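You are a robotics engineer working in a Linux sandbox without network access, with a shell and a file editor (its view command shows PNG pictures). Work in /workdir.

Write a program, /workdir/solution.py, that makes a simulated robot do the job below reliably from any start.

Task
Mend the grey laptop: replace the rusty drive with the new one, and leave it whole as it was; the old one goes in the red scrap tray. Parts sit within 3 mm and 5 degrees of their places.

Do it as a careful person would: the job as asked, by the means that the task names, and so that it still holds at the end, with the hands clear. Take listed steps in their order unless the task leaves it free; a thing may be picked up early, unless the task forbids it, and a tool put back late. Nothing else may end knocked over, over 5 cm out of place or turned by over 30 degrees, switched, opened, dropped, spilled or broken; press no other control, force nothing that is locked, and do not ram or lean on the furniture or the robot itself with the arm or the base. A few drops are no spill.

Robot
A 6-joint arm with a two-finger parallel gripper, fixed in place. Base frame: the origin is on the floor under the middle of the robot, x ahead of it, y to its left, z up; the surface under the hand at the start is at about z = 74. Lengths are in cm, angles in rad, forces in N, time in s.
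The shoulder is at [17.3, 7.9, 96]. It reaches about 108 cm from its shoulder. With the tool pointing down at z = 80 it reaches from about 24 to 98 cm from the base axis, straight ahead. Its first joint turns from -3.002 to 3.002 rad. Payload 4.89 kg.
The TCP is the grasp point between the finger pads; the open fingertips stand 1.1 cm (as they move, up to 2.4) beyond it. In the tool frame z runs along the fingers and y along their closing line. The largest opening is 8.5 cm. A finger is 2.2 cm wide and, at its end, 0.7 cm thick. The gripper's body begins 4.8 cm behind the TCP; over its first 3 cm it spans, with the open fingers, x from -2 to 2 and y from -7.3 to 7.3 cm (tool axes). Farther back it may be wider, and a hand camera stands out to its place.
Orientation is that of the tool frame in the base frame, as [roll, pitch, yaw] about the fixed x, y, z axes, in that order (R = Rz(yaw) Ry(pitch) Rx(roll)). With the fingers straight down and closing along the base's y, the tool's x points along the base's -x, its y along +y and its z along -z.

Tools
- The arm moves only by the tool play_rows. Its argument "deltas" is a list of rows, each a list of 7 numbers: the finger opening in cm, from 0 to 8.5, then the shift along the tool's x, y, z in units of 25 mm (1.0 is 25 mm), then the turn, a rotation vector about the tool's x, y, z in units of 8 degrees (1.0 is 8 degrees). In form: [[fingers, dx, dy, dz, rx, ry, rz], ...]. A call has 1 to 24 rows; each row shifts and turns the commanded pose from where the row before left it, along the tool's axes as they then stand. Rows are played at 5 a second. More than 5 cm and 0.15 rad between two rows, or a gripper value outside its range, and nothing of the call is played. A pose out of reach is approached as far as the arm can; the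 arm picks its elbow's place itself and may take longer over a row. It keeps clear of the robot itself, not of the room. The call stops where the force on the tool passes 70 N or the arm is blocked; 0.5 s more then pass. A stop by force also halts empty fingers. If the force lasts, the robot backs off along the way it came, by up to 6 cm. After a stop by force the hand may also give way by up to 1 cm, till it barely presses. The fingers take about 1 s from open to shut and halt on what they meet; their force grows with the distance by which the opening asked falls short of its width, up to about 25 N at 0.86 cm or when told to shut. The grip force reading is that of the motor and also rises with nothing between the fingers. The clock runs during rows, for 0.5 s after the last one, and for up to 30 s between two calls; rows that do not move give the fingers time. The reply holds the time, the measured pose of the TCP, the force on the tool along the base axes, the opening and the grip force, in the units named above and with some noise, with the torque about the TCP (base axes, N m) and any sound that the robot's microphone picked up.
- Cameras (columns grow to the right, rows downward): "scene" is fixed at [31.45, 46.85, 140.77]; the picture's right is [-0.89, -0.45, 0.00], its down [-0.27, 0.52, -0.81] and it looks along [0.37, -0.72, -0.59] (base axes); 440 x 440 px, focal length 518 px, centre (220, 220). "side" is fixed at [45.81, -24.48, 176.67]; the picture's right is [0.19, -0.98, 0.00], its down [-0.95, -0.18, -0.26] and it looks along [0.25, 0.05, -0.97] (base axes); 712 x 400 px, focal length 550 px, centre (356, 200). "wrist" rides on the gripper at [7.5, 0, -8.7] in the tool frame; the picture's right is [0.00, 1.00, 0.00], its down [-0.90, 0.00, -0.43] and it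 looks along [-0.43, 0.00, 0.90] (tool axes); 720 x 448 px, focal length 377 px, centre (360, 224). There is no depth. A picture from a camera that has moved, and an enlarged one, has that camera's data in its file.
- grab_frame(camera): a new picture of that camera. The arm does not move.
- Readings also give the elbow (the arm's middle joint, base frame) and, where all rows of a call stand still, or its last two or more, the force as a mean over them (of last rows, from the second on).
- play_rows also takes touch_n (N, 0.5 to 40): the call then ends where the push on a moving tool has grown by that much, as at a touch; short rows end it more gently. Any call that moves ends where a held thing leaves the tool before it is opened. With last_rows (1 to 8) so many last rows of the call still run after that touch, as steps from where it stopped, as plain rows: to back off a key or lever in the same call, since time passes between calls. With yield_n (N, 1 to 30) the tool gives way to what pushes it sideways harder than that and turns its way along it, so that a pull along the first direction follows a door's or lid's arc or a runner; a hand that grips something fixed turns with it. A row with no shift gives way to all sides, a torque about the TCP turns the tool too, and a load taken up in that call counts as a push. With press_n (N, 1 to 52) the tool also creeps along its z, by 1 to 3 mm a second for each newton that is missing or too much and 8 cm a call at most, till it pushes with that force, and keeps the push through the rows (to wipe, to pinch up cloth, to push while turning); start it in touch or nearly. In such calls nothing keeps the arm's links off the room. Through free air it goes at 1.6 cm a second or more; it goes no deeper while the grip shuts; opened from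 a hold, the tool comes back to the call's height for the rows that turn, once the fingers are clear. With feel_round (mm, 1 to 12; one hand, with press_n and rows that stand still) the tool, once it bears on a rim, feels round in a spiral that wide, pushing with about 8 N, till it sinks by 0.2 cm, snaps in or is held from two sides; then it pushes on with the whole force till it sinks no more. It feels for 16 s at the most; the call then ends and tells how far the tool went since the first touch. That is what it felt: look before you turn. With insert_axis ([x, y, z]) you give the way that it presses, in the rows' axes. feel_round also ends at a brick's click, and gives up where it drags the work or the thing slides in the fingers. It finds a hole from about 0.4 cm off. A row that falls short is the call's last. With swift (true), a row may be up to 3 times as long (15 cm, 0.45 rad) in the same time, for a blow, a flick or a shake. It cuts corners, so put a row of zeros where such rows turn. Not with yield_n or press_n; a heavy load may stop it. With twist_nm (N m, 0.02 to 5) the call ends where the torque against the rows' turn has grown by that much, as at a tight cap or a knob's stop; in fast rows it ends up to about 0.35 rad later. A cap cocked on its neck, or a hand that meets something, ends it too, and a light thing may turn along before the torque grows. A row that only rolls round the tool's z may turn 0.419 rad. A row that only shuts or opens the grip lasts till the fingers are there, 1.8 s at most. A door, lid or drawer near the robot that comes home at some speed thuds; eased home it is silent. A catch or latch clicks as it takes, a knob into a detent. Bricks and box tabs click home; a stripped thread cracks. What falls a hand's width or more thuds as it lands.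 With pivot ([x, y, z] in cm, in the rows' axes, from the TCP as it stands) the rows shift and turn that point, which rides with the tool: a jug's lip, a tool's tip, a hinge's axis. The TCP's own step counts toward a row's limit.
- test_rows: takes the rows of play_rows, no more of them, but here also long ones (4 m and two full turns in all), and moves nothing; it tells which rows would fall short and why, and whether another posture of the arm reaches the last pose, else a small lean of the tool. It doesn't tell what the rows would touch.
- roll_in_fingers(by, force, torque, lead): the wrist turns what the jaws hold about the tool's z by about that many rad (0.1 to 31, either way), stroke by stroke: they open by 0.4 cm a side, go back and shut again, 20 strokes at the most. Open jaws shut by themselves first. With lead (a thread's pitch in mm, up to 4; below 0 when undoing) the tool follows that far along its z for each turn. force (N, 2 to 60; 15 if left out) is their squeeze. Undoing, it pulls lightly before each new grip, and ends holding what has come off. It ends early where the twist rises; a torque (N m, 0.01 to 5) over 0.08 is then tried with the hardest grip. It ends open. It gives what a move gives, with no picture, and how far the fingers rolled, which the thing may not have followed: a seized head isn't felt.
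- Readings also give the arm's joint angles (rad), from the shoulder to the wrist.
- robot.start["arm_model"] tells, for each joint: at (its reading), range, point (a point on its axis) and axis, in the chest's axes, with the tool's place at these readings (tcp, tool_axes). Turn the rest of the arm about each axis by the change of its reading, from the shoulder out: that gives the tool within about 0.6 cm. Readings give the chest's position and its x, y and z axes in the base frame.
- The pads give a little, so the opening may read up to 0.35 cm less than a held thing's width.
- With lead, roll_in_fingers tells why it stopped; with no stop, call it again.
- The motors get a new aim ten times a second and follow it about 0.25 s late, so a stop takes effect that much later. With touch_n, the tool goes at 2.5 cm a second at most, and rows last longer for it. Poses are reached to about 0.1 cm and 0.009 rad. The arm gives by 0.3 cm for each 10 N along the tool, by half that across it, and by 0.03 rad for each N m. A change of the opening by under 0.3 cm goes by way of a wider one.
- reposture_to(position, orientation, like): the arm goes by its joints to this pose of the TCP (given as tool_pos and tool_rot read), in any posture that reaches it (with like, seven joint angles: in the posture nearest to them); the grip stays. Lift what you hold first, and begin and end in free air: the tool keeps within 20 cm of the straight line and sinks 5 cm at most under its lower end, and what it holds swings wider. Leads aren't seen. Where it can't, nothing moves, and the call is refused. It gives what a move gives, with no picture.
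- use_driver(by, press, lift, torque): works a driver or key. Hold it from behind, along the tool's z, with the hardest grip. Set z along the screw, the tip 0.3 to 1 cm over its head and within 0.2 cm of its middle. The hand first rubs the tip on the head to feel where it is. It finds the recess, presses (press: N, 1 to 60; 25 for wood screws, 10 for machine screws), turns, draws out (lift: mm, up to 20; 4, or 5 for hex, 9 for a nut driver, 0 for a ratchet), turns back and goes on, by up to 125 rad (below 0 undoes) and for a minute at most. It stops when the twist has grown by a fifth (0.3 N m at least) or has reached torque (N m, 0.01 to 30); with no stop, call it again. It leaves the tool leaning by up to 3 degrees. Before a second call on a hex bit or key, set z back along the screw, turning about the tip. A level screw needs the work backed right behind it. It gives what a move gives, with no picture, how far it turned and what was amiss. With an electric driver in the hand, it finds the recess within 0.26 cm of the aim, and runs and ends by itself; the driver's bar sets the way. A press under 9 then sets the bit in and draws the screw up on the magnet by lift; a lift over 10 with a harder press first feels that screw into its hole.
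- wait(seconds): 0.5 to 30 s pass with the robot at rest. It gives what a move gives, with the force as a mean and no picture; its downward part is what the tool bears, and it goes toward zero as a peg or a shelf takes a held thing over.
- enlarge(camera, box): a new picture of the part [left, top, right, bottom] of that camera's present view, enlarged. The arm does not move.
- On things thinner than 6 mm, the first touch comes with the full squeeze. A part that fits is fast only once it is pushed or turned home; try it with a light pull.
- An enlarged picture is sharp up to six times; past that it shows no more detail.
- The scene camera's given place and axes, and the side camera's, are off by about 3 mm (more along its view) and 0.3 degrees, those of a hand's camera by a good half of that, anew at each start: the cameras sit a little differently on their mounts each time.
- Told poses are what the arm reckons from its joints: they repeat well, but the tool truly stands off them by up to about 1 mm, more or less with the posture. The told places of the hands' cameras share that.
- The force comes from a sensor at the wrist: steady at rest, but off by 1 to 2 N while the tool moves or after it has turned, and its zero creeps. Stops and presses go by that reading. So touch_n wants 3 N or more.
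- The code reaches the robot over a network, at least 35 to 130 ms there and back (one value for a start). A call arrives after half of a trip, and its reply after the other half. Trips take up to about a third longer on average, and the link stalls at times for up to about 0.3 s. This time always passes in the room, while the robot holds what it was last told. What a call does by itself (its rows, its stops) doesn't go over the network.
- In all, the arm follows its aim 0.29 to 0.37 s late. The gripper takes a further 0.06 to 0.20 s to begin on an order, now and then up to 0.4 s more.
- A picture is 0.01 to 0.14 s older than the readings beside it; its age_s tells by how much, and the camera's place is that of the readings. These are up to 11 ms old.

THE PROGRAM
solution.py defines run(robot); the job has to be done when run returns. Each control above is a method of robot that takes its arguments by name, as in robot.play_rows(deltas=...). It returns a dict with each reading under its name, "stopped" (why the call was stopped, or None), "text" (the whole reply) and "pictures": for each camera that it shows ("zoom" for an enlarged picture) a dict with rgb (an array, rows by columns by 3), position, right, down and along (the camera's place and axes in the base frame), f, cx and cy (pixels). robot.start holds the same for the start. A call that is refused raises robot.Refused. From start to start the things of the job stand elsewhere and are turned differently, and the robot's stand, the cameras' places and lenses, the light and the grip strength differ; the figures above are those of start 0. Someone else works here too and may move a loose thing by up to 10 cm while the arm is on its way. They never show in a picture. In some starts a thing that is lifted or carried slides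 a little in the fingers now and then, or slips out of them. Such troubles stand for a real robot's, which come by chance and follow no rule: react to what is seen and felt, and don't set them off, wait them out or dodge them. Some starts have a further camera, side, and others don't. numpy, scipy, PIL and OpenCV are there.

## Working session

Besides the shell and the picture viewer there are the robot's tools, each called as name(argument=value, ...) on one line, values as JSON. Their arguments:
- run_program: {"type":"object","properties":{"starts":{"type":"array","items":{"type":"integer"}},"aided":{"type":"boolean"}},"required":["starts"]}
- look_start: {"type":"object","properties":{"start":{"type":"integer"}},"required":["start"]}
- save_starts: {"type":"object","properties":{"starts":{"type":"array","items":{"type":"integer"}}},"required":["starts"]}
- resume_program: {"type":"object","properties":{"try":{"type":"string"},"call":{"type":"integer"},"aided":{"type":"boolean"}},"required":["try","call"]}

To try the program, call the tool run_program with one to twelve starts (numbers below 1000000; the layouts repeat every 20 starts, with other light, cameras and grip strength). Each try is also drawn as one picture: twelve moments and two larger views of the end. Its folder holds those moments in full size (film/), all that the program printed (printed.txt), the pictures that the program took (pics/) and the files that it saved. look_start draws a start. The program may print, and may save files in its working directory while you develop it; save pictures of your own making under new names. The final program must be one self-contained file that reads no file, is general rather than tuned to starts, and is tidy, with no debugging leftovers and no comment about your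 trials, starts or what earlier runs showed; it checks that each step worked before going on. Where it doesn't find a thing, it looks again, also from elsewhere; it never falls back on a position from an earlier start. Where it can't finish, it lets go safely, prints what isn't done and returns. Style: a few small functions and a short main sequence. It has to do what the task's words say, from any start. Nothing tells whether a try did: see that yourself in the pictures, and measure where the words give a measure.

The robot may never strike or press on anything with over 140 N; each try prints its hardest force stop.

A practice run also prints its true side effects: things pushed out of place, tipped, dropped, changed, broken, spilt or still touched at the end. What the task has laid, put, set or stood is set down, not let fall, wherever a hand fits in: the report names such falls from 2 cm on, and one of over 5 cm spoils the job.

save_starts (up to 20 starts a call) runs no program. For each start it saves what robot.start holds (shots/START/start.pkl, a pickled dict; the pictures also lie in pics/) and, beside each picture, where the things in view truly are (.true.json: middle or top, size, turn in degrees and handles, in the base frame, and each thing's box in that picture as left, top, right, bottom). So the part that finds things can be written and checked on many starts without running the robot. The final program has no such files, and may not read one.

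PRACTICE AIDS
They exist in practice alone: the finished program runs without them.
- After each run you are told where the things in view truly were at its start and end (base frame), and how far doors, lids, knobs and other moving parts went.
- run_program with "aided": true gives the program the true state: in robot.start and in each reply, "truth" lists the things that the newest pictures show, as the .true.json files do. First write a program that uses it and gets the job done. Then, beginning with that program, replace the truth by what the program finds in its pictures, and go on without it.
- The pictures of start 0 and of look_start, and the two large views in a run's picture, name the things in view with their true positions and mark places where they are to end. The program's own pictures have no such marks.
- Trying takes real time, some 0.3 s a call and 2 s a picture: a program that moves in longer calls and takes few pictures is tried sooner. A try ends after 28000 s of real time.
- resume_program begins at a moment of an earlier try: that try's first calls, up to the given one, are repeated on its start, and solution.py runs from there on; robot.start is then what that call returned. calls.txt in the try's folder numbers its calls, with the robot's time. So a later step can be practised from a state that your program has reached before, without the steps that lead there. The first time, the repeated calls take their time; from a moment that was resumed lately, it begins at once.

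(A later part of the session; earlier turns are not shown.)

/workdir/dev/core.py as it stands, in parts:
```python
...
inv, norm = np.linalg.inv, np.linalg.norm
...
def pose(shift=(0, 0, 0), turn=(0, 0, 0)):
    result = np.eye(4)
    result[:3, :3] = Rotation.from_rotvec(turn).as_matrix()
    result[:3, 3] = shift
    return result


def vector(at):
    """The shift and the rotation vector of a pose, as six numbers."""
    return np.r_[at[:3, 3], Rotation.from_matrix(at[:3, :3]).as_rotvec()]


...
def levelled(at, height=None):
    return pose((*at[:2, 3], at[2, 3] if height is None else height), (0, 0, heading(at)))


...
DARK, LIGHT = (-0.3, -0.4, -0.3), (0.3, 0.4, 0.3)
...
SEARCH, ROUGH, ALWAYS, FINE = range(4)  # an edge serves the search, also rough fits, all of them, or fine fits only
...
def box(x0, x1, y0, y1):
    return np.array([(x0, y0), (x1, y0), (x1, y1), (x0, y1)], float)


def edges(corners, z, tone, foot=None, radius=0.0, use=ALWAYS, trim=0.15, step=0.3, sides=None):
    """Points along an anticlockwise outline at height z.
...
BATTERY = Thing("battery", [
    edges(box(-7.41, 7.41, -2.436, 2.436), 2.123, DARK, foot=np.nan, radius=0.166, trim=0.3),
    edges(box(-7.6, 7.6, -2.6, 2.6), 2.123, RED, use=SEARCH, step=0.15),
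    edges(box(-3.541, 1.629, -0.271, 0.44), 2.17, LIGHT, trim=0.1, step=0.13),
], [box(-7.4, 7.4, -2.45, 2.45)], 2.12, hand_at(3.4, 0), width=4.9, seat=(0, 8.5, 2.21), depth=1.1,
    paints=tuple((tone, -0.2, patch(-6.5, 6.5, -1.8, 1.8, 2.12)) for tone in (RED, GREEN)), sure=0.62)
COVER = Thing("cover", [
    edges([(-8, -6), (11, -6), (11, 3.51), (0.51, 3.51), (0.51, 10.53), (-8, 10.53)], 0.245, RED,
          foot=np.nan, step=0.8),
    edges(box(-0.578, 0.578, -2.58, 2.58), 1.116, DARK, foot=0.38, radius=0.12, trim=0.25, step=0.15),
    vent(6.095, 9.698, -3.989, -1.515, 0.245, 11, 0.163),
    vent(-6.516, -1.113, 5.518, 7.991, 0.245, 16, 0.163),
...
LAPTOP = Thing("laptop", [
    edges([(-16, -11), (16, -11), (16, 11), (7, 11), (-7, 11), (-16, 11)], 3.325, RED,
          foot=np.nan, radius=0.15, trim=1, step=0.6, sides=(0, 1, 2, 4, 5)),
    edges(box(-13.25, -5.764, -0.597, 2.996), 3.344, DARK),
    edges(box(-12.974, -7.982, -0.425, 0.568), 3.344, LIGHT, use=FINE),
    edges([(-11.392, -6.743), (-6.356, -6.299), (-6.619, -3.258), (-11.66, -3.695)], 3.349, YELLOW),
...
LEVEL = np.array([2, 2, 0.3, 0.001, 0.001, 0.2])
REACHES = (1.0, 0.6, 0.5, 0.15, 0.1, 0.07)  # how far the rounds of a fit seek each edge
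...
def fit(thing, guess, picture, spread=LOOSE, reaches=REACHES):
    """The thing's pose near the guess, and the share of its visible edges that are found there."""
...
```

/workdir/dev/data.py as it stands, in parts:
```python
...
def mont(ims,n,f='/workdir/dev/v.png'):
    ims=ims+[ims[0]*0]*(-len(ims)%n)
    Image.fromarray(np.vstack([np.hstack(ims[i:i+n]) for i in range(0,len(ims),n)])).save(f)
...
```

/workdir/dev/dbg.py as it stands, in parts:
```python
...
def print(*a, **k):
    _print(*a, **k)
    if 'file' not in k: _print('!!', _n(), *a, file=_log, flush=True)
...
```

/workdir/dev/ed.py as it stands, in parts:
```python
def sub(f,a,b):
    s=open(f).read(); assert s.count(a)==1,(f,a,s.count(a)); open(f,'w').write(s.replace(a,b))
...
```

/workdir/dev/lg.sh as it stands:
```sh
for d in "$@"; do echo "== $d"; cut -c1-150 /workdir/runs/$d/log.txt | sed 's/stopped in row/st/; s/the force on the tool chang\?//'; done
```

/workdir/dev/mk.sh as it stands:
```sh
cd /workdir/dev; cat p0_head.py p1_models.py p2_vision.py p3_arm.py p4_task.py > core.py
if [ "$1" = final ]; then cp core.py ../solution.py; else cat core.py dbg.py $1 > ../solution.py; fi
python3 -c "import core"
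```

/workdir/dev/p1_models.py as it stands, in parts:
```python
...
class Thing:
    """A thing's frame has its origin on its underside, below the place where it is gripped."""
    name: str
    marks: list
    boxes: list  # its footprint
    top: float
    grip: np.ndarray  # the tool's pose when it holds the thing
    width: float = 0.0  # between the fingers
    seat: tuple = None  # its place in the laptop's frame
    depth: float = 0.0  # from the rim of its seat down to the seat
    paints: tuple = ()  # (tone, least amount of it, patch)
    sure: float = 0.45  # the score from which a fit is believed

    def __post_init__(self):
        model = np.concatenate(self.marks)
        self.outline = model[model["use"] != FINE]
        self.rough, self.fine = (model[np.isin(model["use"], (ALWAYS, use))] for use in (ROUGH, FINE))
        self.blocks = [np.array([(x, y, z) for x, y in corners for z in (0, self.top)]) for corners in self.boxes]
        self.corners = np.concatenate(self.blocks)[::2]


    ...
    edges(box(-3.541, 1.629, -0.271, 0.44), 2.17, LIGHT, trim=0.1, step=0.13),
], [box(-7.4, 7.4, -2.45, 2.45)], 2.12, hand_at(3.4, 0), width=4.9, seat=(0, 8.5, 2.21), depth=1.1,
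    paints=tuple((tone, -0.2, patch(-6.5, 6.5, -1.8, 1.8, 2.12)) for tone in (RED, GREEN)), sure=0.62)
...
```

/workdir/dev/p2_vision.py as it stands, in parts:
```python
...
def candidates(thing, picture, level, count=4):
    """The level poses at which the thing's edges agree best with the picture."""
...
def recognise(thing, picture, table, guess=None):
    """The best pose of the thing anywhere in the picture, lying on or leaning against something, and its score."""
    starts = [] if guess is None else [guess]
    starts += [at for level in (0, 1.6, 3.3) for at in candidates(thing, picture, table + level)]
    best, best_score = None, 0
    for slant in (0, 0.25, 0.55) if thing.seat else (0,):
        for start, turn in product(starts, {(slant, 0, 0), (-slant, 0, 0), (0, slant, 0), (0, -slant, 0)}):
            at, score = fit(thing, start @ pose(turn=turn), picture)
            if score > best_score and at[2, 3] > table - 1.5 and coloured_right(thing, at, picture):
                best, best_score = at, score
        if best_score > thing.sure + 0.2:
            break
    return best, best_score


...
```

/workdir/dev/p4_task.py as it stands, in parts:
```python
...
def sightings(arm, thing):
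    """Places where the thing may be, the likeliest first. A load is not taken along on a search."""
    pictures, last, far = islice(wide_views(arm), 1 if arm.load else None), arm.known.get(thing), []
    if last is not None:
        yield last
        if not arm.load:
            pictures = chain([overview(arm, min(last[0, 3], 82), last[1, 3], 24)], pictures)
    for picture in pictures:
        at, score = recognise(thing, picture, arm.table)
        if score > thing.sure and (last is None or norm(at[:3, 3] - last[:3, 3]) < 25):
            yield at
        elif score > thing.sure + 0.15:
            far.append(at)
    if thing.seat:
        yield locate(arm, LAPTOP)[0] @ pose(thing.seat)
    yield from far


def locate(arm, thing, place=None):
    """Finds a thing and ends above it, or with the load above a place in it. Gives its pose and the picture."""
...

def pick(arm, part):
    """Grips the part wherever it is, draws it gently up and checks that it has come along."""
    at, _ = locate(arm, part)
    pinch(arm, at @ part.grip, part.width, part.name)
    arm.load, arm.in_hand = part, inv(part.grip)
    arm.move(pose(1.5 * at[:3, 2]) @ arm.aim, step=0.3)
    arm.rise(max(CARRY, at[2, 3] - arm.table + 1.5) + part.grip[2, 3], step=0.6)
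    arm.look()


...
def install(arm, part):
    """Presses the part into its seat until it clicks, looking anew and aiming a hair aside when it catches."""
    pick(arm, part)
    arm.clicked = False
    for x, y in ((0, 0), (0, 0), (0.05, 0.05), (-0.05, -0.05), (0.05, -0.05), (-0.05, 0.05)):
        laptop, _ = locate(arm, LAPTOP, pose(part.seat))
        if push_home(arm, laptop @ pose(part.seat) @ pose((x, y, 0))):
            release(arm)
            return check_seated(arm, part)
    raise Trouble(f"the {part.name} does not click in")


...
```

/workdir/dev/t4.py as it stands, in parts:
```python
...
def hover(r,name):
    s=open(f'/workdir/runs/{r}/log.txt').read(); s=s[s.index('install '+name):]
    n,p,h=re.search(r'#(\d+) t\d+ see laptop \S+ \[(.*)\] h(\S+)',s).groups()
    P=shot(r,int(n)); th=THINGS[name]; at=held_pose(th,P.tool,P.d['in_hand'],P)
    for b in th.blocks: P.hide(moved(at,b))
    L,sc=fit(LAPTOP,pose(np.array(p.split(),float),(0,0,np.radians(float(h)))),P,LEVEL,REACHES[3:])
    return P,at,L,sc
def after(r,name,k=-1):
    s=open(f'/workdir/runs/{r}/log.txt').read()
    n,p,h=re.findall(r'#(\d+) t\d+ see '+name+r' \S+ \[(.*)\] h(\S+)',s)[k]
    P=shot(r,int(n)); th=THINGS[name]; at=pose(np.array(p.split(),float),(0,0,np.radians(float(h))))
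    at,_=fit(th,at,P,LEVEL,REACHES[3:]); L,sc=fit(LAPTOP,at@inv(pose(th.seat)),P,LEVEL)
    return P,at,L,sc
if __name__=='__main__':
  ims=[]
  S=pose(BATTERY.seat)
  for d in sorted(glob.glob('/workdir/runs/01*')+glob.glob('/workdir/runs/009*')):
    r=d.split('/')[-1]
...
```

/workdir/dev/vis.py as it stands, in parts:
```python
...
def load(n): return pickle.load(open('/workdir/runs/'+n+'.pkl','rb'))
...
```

View /workdir/dev/v.png

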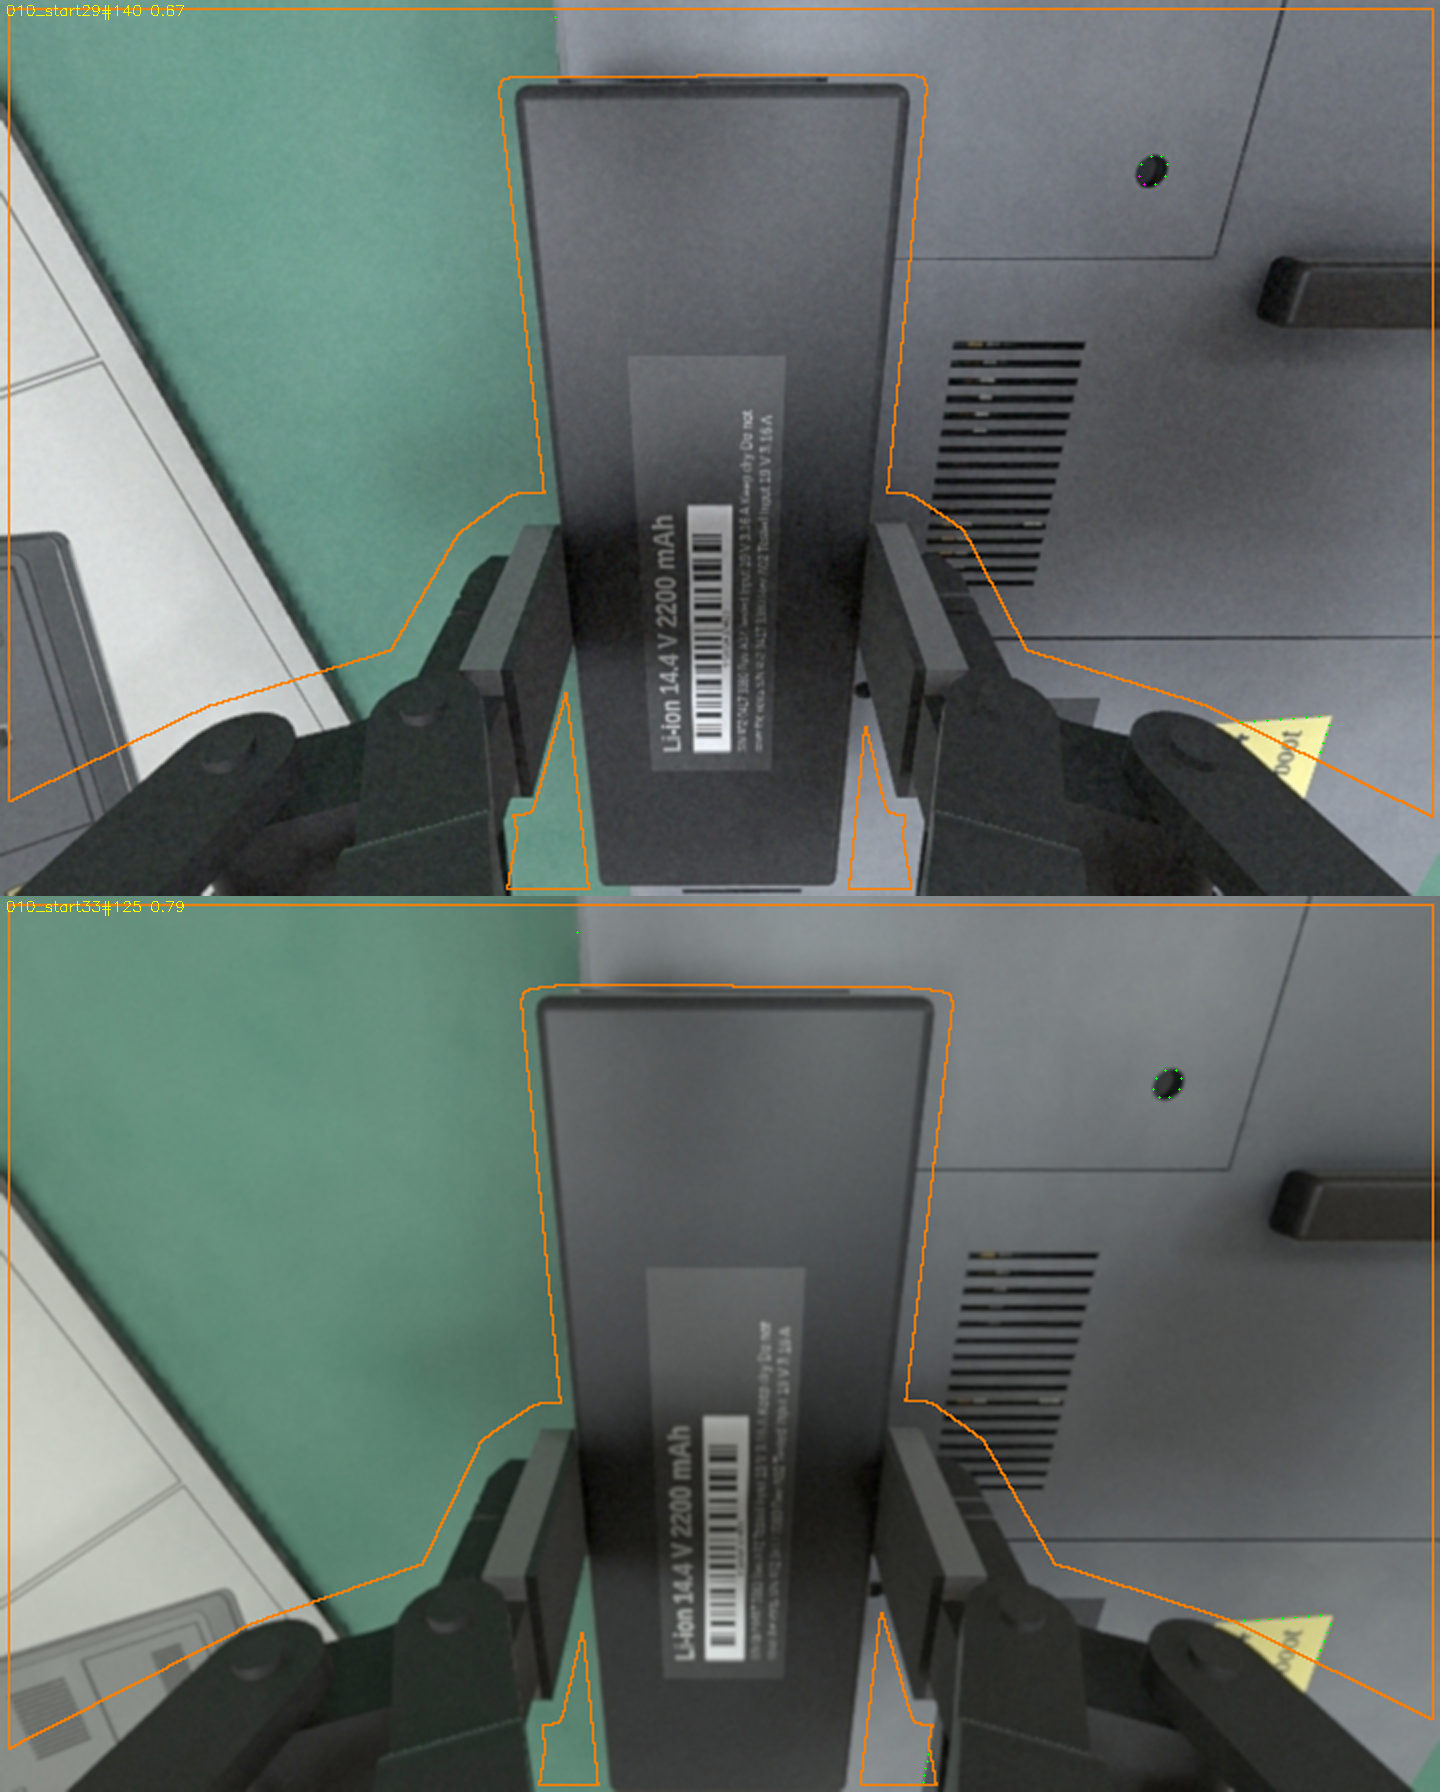

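```bash
cd /workdir/dev && cat > t5.py <<'EOF'
from t4 import *
from dataclasses import replace
def shifted(m,s):
    m=m.copy(); m['point']+=s; return m
def seam(a,b,z=3.325,w=0.05):
    (x0,y0),(x1,y1)=a,b
    bx=box(min(x0,x1)-w,max(x0,x1)+w,min(y0,y1)-w,max(y0,y1)+w)
    return edges(bx,z,DARK,use=FINE,step=0.5,trim=0.3,sides=(0,2) if y0==y1 else (1,3))
cov=[shifted(m,COVER.seat) for m in COVER.marks[1:]]
pts=[(-4.02,-10.02),(15.02,-10.02),(15.02,-0.48),(4.52,-0.48),(4.52,6.5)]
seams=[seam(a,b) for a,b in zip(pts,pts[1:])]+[seam((-4.02,-10.02),(-4.02,6.5))]
M={'plain':LAPTOP,'cov':replace(LAPTOP,marks=LAPTOP.marks+cov),'seam':replace(LAPTOP,marks=LAPTOP.marks+seams),'both':replace(LAPTOP,marks=LAPTOP.marks+seams+cov)}
S=pose(BATTERY.seat)
if __name__=='__main__':
  R={k:[] for k in M}; R2={k:[] for k in M}
  for d in sorted(glob.glob('/workdir/runs/01*')+glob.glob('/workdir/runs/009*')):
    r=d.split('/')[-1]
    P,at,L,sc=hover(r,'battery'); P2,B2,L2,_=after(r,'battery')
    out=[]
    for k,m in M.items():
        L1,sc=fit(m,L,P,LEVEL,REACHES[3:]); L1,sc=fit(m,levelled(L1),P,LEVEL,REACHES[3:])
        e=vector(inv(B2)@L1@S)*[10,10,10,1e3,1e3,1e3]; R[k].append(e)
        R2[k].append(vector(inv(L2@S)@L1@S)*[10,10,10,1e3,1e3,1e3])
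        out.append('%s %5.2f %5.2f %5.2f %5.1f s%.2f'%(k,*e[[0,1,2,5]],sc))
    print(r[-7:],' | '.join(out))
  for k in M:
    print(k,'vs battery',np.mean(R[k],0).round(2),np.std(R[k],0).round(2))
    print(k,'vs laptop ',np.mean(R2[k],0).round(2),np.std(R2[k],0).round(2))
EOF
python3 t5.py; bash lg.sh 010_start33 | tail -45
```

```text
start16 plain -0.52 -0.15  0.16   2.4 s0.67 | cov  0.10  0.22  0.25  -1.1 s0.47 | seam -0.36  0.20  0.41   3.6 s0.87 | both  0.01  0.23  0.24  -0.2 s0.64
start18 plain -0.25  0.02 -0.14  -0.4 s0.60 | cov  0.45  0.06  0.14  -3.1 s0.50 | seam -0.04 -0.09 -0.16  -0.6 s0.91 | both  0.26 -0.01 -0.03  -1.9 s0.67
_start3 plain  0.36  0.33  0.14   1.0 s0.75 | cov  0.28  0.39  0.23   2.2 s0.51 | seam  0.24  0.46  0.20   2.3 s0.91 | both  0.25  0.42  0.22   2.5 s0.67
_start6 plain  0.56 -0.46  0.08   0.8 s0.75 | cov  0.46 -0.49  0.05   1.9 s0.49 | seam  0.30 -0.50 -0.10   2.0 s0.91 | both  0.37 -0.47  0.02   2.3 s0.65
start21 plain  0.56 -0.30  0.15   2.2 s0.75 | cov  0.49 -0.66 -0.01   1.4 s0.52 | seam  0.48 -0.46  0.07   1.9 s0.91 | both  0.49 -0.61  0.02   1.5 s0.67
start24 plain -0.19  0.16 -0.34  -1.8 s0.64 | cov -0.39  0.01 -0.33   0.0 s0.48 | seam -0.34  0.08 -0.45  -1.2 s0.90 | both -0.41 -0.00 -0.37   0.0 s0.65
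start25 plain  0.25 -0.82  0.33  -0.4 s0.71 | cov  0.76 -0.60  0.56  -2.0 s0.52 | seam  0.50 -0.56  0.52   0.0 s0.91 | both  0.63 -0.59  0.48  -1.1 s0.67
start27 plain -0.03 -0.29  0.02   1.4 s0.64 | cov  0.73 -0.08  0.32  -2.1 s0.49 | seam  0.25 -0.18  0.11   0.7 s0.90 | both  0.60 -0.09  0.20  -1.1 s0.66
start28 plain  0.31 -0.07  0.46  -1.9 s0.62 | cov  0.23  0.06  0.63   0.5 s0.47 | seam -0.02 -0.22  0.28  -0.7 s0.90 | both  0.19  0.01  0.52  -0.5 s0.66
start29 plain -0.29  0.28 -0.05  -3.8 s0.67 | cov -0.10  0.47  0.05  -4.0 s0.50 | seam -0.21  0.53  0.04  -3.1 s0.88 | both -0.17  0.48 -0.02  -3.6 s0.63
start30 plain  0.39 -0.59  0.17   2.1 s0.80 | cov  0.61 -0.56  0.31   1.5 s0.50 | seam  0.55 -0.53  0.32   1.3 s0.92 | both  0.59 -0.53  0.34   1.6 s0.66
start31 plain -0.12 -0.07  0.20  -0.2 s0.73 | cov  0.25  0.02  0.26  -2.1 s0.52 | seam  0.02 -0.00  0.18  -0.5 s0.91 | both  0.13  0.01  0.16  -1.3 s0.67
start32 plain -0.11 -0.61 -0.14   1.1 s0.77 | cov -0.24 -0.71 -0.15   1.4 s0.49 | seam -0.17 -0.77 -0.26   0.3 s0.90 | both -0.18 -0.72 -0.13   0.8 s0.66
start33 plain  0.50 -0.09  0.57  -1.8 s0.79 | cov  0.52 -0.16  0.57  -1.9 s0.49 | seam  0.51 -0.30  0.45  -3.0 s0.88 | both  0.55 -0.19  0.56  -2.5 s0.66
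start34 plain  0.34 -0.45  0.35  -0.9 s0.77 | cov -0.16 -0.65  0.44   4.1 s0.50 | seam  0.08 -0.64  0.17  -0.6 s0.90 | both -0.02 -0.62  0.49   2.6 s0.66
start35 plain -0.18 -0.37 -0.15  -0.2 s0.69 | cov -0.23 -0.38 -0.22   0.1 s0.50 | seam -0.37 -0.40 -0.28   0.7 s0.89 | both -0.28 -0.37 -0.21   0.5 s0.66
plain vs battery [ 0.1  -0.22  0.11  0.02 -0.04 -0.02] [0.33 0.32 0.24 0.03 0.09 1.7 ]
plain vs laptop  [ 0.1  -0.02  0.17 -0.03  0.05 -0.51] [0.3  0.3  0.24 0.32 0.19 1.19]
cov vs battery [ 0.24 -0.19  0.19  0.04 -0.02 -0.19] [0.36 0.38 0.28 0.14 0.09 2.14]
cov vs laptop  [ 0.23  0.01  0.25 -0.01  0.06 -0.68] [0.33 0.38 0.21 0.33 0.17 2.18]
seam vs battery [ 0.09 -0.21  0.09 -0.   -0.    0.19] [0.31 0.37 0.27 0.09 0.11 1.76]
seam vs laptop  [ 0.09 -0.01  0.15 -0.05  0.08 -0.3 ] [0.28 0.38 0.25 0.31 0.19 1.08]
both vs battery [ 0.19 -0.19  0.16  0.01  0.06 -0.02] [0.33 0.37 0.27 0.17 0.12 1.78]
both vs laptop  [ 0.19  0.01  0.21 -0.04  0.15 -0.51] [0.29 0.37 0.21 0.32 0.19 1.56]
   #80 t148 [64.45, -30.75, 80.14] F [2.1, -10.0, -0.1] gap 1.0 None  
   #81 t149 [64.21, -30.88, 79.94] F [2.0, -9.6, -0.2] gap 1.0 None  
   #81 t149 aligned in 5  -0.0  -0.1   0.1   1.1   2.9   0.6
   #82 t152 [64.22, -30.88, 78.74] F [0.2, 0.1, -3.0] gap 1.0 st 13:  snap 
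   #84 t155 PUSH new drive True  -0.0   0.1   0.1   1.1   0.9   0.6
   #89 t161 see new drive 0.93 [ 64.33 -30.77  75.25] h-100.7 t0.4
#89 t161 install cover
#89 t161 pick cover
   #91 t165 see cover 0.95 [52.47 21.25 74.02] h-100.6 t0.0
   #97 t177 held cover  -0.7   0.3  -0.6  -1.4  -2.9  -2.0 0.93
   #99 t182 held cover  -1.4   0.2  -0.8  -4.1  -1.7  -1.7 0.71
   #99 t182 see laptop 0.96 [ 71.11 -23.07  74.  ] h-100.7 t0.1
   #108 t194 aligned in 9  -0.2   0.3   0.2   1.3   0.7  -0.3
   #109 t197 [66.41, -26.36, 79.96] F [0.3, 0.3, -1.3] gap 1.2 st 9:  snap 
   #111 t200 PUSH cover True  -0.5   0.4  -0.0  -0.7  -1.5  -0.3
   #115 t204 see cover 0.71 [ 66.43 -26.31  77.18] h-100.8 t0.4
#115 t204 install battery
#115 t204 pick battery
   #116 t208 [50.74, -21.19, 83.46] F [2.0, -9.3, 0.8] gap 6.91 None  
   #117 t208 see battery 0.88 [ 50.71 -21.21  73.98] h-100.6 t0.5
   #118 t210 [50.72, -21.18, 81.35] F [2.0, -9.6, 1.2] gap 6.91 None  
   #123 t220 held battery   0.2   0.3   0.4   4.7  -3.7   0.3 0.73
   #125 t224 held battery   0.0   0.3   0.4   2.4  -4.9  -0.6 0.73
   #125 t224 see laptop 0.71 [ 71.1  -23.11  74.07] h-100.7 t0.1
   #138 t242 aligned in 13   0.3   0.0   0.1   5.9   2.1  -0.5
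   #139 t244 [79.43, -24.7, 80.65] F [-0.7, 0.0, -2.4] gap 4.88 st 8:   
   #139 t244 PUSH battery False   0.2   0.2  10.3   5.9   2.1   0.5
   #142 t247 held battery  -0.3   0.4   0.8   1.9  -5.2  -1.1 0.73
   #142 t247 see laptop 0.69 [ 71.12 -23.08  74.09] h-100.7 t0.2
   #143 t249 aligned in 1   0.1  -0.1  -0.1  -4.8  -5.2  -0.1
   #144 t251 [79.44, -24.63, 80.61] F [0.1, 0.3, -1.5] gap 4.88 st 7:   
   #144 t251 PUSH battery False  -0.3  -0.1  10.2  -4.8  -5.2  -0.1
   #147 t254 held battery  -0.1   0.5   0.4   2.9  -5.0  -0.9 0.73
   #147 t254 see laptop 0.76 [ 71.11 -23.11  74.06] h-100.7 t0.2
   #154 t264 aligned in 7  -0.3   0.0   0.3  -1.7  -3.0  -4.6
   #155 t266 [79.46, -24.69, 80.62] F [1.1, 2.3, -2.1] gap 4.88 st 8:   
   #155 t266 PUSH battery False  -0.5  -0.2  10.1  -1.7  -2.0  -4.6
   #158 t269 held battery  -0.1   0.3   0.1   2.4  -5.9  -0.7 0.73
   #158 t269 see laptop 0.79 [ 71.11 -23.09  74.05] h-100.7 t0.1
   #165 t279 aligned in 7   0.2  -0.2  -0.5   4.0  -1.9   2.5
   #166 t282 [79.45, -24.67, 80.12] F [0.3, -0.5, -3.2] gap 4.88 st 12:   
   #167 t284 [79.46, -24.65, 79.58] F [-1.4, -0.9, 4.9] gap 4.88 None snap 
   #168 t286 PUSH battery True   0.5   0.7  -0.4   6.0  -5.9   2.5
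   #172 t290 see battery 0.88 [ 79.47 -24.64  76.22] h-100.6 t0.3
!! #172 t290 The laptop is mended and the rusty drive is in the scrap tray.
```

```bash
cd /workdir/dev && bash lg.sh 010_start29 | grep -n -i -E "tray|rusty|!!" | head -30; cat t1.py; for d in /workdir/runs/010* /workdir/runs/009*; do grep "PUSH battery" $d/log.txt | awk -v d=${d##*_} '{print d,$0}'; done; python3 - <<'EOF'
import json,glob
for s in range(20):
    f=glob.glob(f'/workdir/shots/{s}/pics/*scene*.true.json')
    if f:
        t=json.load(open(f[0])); t=t if isinstance(t,list) else t.get('things',t)
        print(s,[(a['name'][:12],a.get('middle') or a.get('top')) for a in t if 'laptop' in a['name'] or 'tray' in a['name']])
EOF
```

```text
4:   #1 t0 see scrap tray 0.82 [72.94 16.54 73.59] h-92.2 t4.2
24:#46 t86 scrap rusty drive
25:   #49 t93 see scrap tray 0.93 [72.26 16.08 74.  ] h-90.0 t0.2
26:#49 t93 pick rusty drive
27:   #51 t96 see rusty drive 0.89 [ 63.08 -19.09  75.18] h-106.5 t0.9
29:   #57 t107 held rusty drive  -0.3   0.4   0.1  11.0   2.7  -1.3 0.80
30:   #59 t111 held rusty drive  -0.8   0.6   0.1  11.2   0.7  -1.5 0.78
31:   #59 t111 see scrap tray 0.93 [72.37 16.1  74.  ] h-90.0 t0.8
33:   #66 t123 see rusty drive 0.83 [72.38 16.1  74.36] h-89.6 t0.5
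34:   #66 t123 see scrap tray 0.74 [67.05 16.11 77.82] h-179.9 t0.1
35:!! #66 t123 Trying again, as the rusty drive does not lie in the tray.
37:#68 t126 scrap rusty drive
38:   #70 t128 see scrap tray 0.93 [72.25 16.07 74.01] h-90.0 t0.2
39:#70 t128 pick rusty drive
40:   #72 t129 see rusty drive 0.81 [72.4  16.1  74.35] h-89.9 t1.1
41:   #78 t141 held rusty drive  -0.9  -0.4  -0.3  12.4  -0.8  -2.2 0.81
42:   #80 t142 held rusty drive  -1.0  -0.3  -0.4  14.4  -3.7  -3.2 0.81
43:   #80 t142 see scrap tray 0.88 [72.34 16.16 73.99] h-90.0 t1.2
45:   #87 t154 see rusty drive 0.88 [72.47 16.05 74.4 ] h-89.8 t1.1
46:   #87 t154 see scrap tray 0.85 [72.36 16.11 74.01] h-90.0 t1.0
85:!! #176 t298 The laptop is mended and the rusty drive is in the scrap tray.
from data import *
import json,glob,time
np.set_printoptions(suppress=True,linewidth=150)
for s in range(20):
    d=pickle.load(open(f'/workdir/shots/{s}/start.pkl','rb'))
    tr={t['name']:t for t in json.load(open(f'/workdir/shots/{s}/pics/000_scene.true.json'))['things']}
    P=Picture(d['pictures']['scene']); out=''
    for th,n in ((LAPTOP,'grey laptop'),(NEW_DRIVE,'new drive'),(TRAY,'scrap')):
        t0=time.time(); at,sc=recognise(th,P,74); t=tr[n]; c=t.get('centre',t.get('top'))
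        out+=' | %.2f %s %4.0f %.0fs'%(sc,(at[:3,3]-[c[0],c[1],74]).round(1),np.degrees(wrapped(heading(at)-np.radians(t['yaw']))),time.time()-t0)
    print(s,out)
start21    #125 t243 PUSH battery True  -0.3  -0.2   0.0   2.7  -1.9  -0.3
start24    #130 t237 PUSH battery True  -0.7  -0.3   0.1   1.0  -0.3   2.6
start25    #143 t251 PUSH battery True   0.0   0.3   0.0   1.7  -0.0   0.2
start27    #138 t253 PUSH battery True   0.1   0.4   0.0   1.3   3.6  -0.7
start28    #138 t252 PUSH battery False  -0.4  -0.2   8.5  -0.8   1.7  -2.3
start28    #151 t273 PUSH battery True  -0.3   0.2  -0.2   3.5  -6.1   1.9
start29    #156 t269 PUSH battery False  -0.7  -0.2   9.0   3.2  -1.0  -2.0
start29    #172 t293 PUSH battery True  -0.7   0.5  -0.2   4.1  -2.6   2.9
start30    #153 t271 PUSH battery True   0.1   0.5   0.2   2.2  -2.7  -0.8
start31    #161 t312 PUSH battery True  -0.2   0.2   0.0  -1.0  -2.6   1.2
start32    #131 t239 PUSH battery True  -0.2   0.4   0.3   0.7  -7.0  -0.2
start33    #139 t244 PUSH battery False   0.2   0.2  10.3   5.9   2.1   0.5
start33    #144 t251 PUSH battery False  -0.3  -0.1  10.2  -4.8  -5.2  -0.1
start33    #155 t266 PUSH battery False  -0.5  -0.2  10.1  -1.7  -2.0  -4.6
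start33    #168 t286 PUSH battery True   0.5   0.7  -0.4   6.0  -5.9   2.5
start34    #128 t244 PUSH battery True  -0.0   0.2   0.2   0.6  -3.1  -0.8
start35    #147 t264 PUSH battery True  -0.8   0.1  -0.1   1.2  -4.1  -1.0
start16    #141 t254 PUSH battery False  -0.1   0.5   0.9   2.6   2.5   1.7
start16    #152 t271 PUSH battery True  -0.1   0.2  -0.7   2.4   0.6  -2.7
start18    #131 t240 PUSH battery True   0.3  -0.3   0.1  -3.0  -1.5   0.0
start3    #145 t272 PUSH battery True  -0.4   0.1   0.2   0.8  -0.4   0.0
start6    #135 t245 PUSH battery True  -0.3   0.0   0.3   2.0  -1.3  -0.3
0 [('grey laptop', None)]
1 [('grey laptop', None), ('red scrap tr', None)]
2 [('grey laptop', None)]
3 [('grey laptop', None)]
4 [('grey laptop', None)]
5 [('grey laptop', None)]
6 [('grey laptop', None)]
7 [('grey laptop', None)]
8 [('grey laptop', None), ('red scrap tr', None)]
9 [('grey laptop', None), ('red scrap tr', None)]
10 [('grey laptop', None)]
11 [('grey laptop', None)]
12 [('grey laptop', None), ('red scrap tr', None)]
13 [('grey laptop', None), ('red scrap tr', None)]
14 [('grey laptop', None), ('red scrap tr', None)]
15 [('grey laptop', None)]
16 [('grey laptop', None)]
17 [('grey laptop', None)]
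18 [('grey laptop', None), ('red scrap tr', None)]
19 [('grey laptop', None)]
```

```bash
cd /workdir/dev && cp -r /workdir/dev /workdir/dev_backup_010 2>/dev/null; cat ed.py; cat > e11.py <<'EOF'
from ed import *
sub('p2_vision.py','''    starts = [] if guess is None else [guess]
    starts += [at for level in (0, 1.6, 3.3) for at in candidates(thing, picture, table + level)]
    best, best_score = None, 0
    for slant in (0, 0.25, 0.55) if thing.seat else (0,):
''','''    levels, slants, highest = ((0, 1.6, 3.3), (0, 0.25, 0.55), 8) if thing.seat else ((0,), (0,), 2)
    starts = [] if guess is None else [guess]
    starts += [at for level in levels for at in candidates(thing, picture, table + level)]
    best, best_score = None, 0
    for slant in slants:
''')
sub('p2_vision.py','at[2, 3] > table - 1.5 and coloured_right','-1.5 < at[2, 3] - table < highest and coloured_right')
sub('p2_vision.py','"""The best pose of the thing anywhere in the picture, lying on or leaning against something, and its score."""','"""The thing\'s best pose anywhere in the picture, and its score. A part may lie on or lean against something."""')
sub('p1_models.py','''    depth: float = 0.0  # from the rim of its seat down to the seat
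''','''    depth: float = 0.0  # from the rim of its seat down to the seat
    aside: float = 0.0  # how far beside its seat it is held for the camera to see the laptop past it
''')
sub('p1_models.py','seat=(0, 8.5, 2.21), depth=1.1,','seat=(0, 8.52, 2.21), depth=1.1, aside=7.5,')
sub('p4_task.py','''    pick(arm, part)
    arm.clicked = False
''','''    locate(arm, LAPTOP)
    pick(arm, part)
    arm.clicked = False
''')
sub('p4_task.py','locate(arm, LAPTOP, pose(part.seat))','locate(arm, LAPTOP, pose(part.seat) @ pose((part.aside, 0, 0)))')
EOF
python3 e11.py && bash mk.sh && python3 t1.py
```

```text
def sub(f,a,b):
    s=open(f).read(); assert s.count(a)==1,(f,a,s.count(a)); open(f,'w').write(s.replace(a,b))
def between(f,a,b,new):
    s=open(f).read(); i=s.index(a); j=s.index(b,i) if b else len(s); open(f,'w').write(s[:i]+new+s[j:])
0  | 0.98 [0.3 0.1 0.5]    0 1s | 0.89 [ 0.9 -0.9 -0.2]    1 2s | 0.95 [ 1.6 -1.  -1.3]   -0 0s
1  | 0.90 [ 0.2 -0.3  0.1]    0 1s | 0.95 [ 0.2 -0.4  0.4]    0 2s | 0.46 [ 0.8 -2.6 -0.9]    2 0s
2  | 0.94 [-0.2  0.3  0.2]   -0 1s | 0.90 [-1.   1.8  1.3]    1 2s | 0.95 [ 1.3 -0.2 -1.3]    0 0s
3  | 0.88 [ 0.2  0.7 -0.1]    0 1s | 0.94 [ 0.3  0.9 -0.3]    0 2s | 0.43 [ 2.5 -1.1 -0.1]  -90 0s
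4  | 0.87 [-0.1  0.   0.2]   -0 1s | 0.79 [-0.  -0.3  0.1]    1 2s | 0.95 [ 0.1 -0.2 -0.1]    0 0s
5  | 0.95 [-0.2  0.4 -0. ]   -0 1s | 0.95 [-0.1  0.6 -0.4]   -0 2s | 0.95 [-0.1  1.5 -1. ]   -0 0s
6  | 0.90 [-0.7  0.6  0.3]   -0 1s | 0.91 [-1.4  2.5  2.7]    1 2s | 0.95 [-0.2 -0.2 -1.3]    0 0s
7  | 0.86 [-0.6  0.7 -0.6]    0 1s | 0.83 [-0.7  1.6 -0.2]    0 2s | 0.86 [ 0.  -0.2 -1.3]    1 0s
8  | 0.88 [ 0.6 -0.3  0.2]   -0 1s | 0.95 [ 0.6 -0.2 -0.2]   -0 2s | 0.95 [ 0.9  0.8 -0.7]   -1 0s
9  | 0.94 [ 0.2  0.1 -0.1]   -1 1s | 0.95 [ 0.4  0.2 -0.4]   -0 2s | 0.46 [ 0.6 -2.4 -0.6]    2 0s
10  | 0.84 [-0.5 -0.4  0.6]   -0 1s | 0.95 [-0.4 -0.4  1.1]   -1 2s | 0.95 [-0.2  1.  -1. ]   -0 0s
11  | 0.91 [ 0.1 -0.8 -0.1]   -0 1s | 0.85 [-1.   2.6  3.1]   -2 2s | 0.88 [ 0.8 -1.3 -1.1]   -1 0s
12  | 0.72 [ 0.3 -0.2 -0.1]   -0 1s | 0.95 [ 0.2  0.  -0.3]   -1 2s | 0.95 [ 0.7  2.2 -1. ]   -1 0s
13  | 0.83 [ 0.3  0.5 -0. ]    1 1s | 0.95 [0.5 0.3 0. ]    0 2s | 0.95 [ 1.1  2.5 -1.3]    0 0s
14  | 0.89 [ 0.3 -0.4  0. ]   -0 1s | 0.95 [ 0.4 -0.4 -0.1]   -1 2s | 0.93 [ 1.2  0.3 -0.7]   -1 0s
15  | 0.85 [0.3 0.1 0.2]   -0 1s | 0.74 [0.2 1.7 1.4]    1 2s | 0.95 [ 0.5 -0.1 -0.1]    0 0s
16  | 0.89 [-0.9  0.4 -0.1]    0 1s | 0.65 [-3.8  6.4  3.2]    6 2s | 0.84 [-0.2 -0.2 -0.6]    1 0s
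17  | 0.86 [-0.2 -0.1  0.5]   -0 1s | 0.83 [ 0.1 -0.7 -0. ]    0 2s | 0.95 [ 0.  -0.9 -1. ]    0 0s
18  | 0.90 [0.2 0.1 0.1]   -0 1s | 0.95 [ 0.5  0.2 -0.1]    0 2s | 0.95 [ 0.9  1.5 -1.3]    0 0s
19  | 0.97 [ 0.7 -0.1 -0.1]   -0 1s | 0.86 [0.1 2.5 2.9]    3 2s | 0.86 [ 1.  -0.3 -0.8]   -0 0s
```

```bash
cd /workdir/dev && python3 - <<'EOF'
from ed import *
sub('p2_vision.py','-1.5 < at[2, 3] - table < highest','-2 < at[2, 3] - table < highest')
from data import *
import json,collections
ims=[];names=collections.Counter()
for s in range(20):
    d=pickle.load(open(f'/workdir/shots/{s}/start.pkl','rb'))
    im=np.ascontiguousarray(cv2.resize(np.asarray(d['pictures']['scene']['rgb'],np.uint8),(360,360))); cv2.putText(im,str(s),(5,20),0,0.7,(255,255,0),2); ims.append(im)
    import glob
    for f in glob.glob(f'/workdir/shots/{s}/pics/*.true.json'):
        for t in json.load(open(f))['things']: names[(t['name'],str(t.get('size')))]+=1
mont(ims,5); print(names)
EOF
bash mk.sh
```

```text
Counter({('grey laptop', '[32.0, 22.2, 4.2]'): 60, ('new drive', '[10.0, 7.2, 1.8]'): 60, ('grey bay cover', '[19.0, 16.5, 1.1]'): 60, ('slim battery', '[14.8, 4.9, 2.1]'): 60, ('rusty drive', '[10.0, 7.2, 1.8]'): 60, ('scrap', '[16.4, 12.4]'): 60, ('small memory module', '[6.8, 3.0, 0.3]'): 27, ('red scrap tray', '[17.0, 13.0, 2.2]'): 21})
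```

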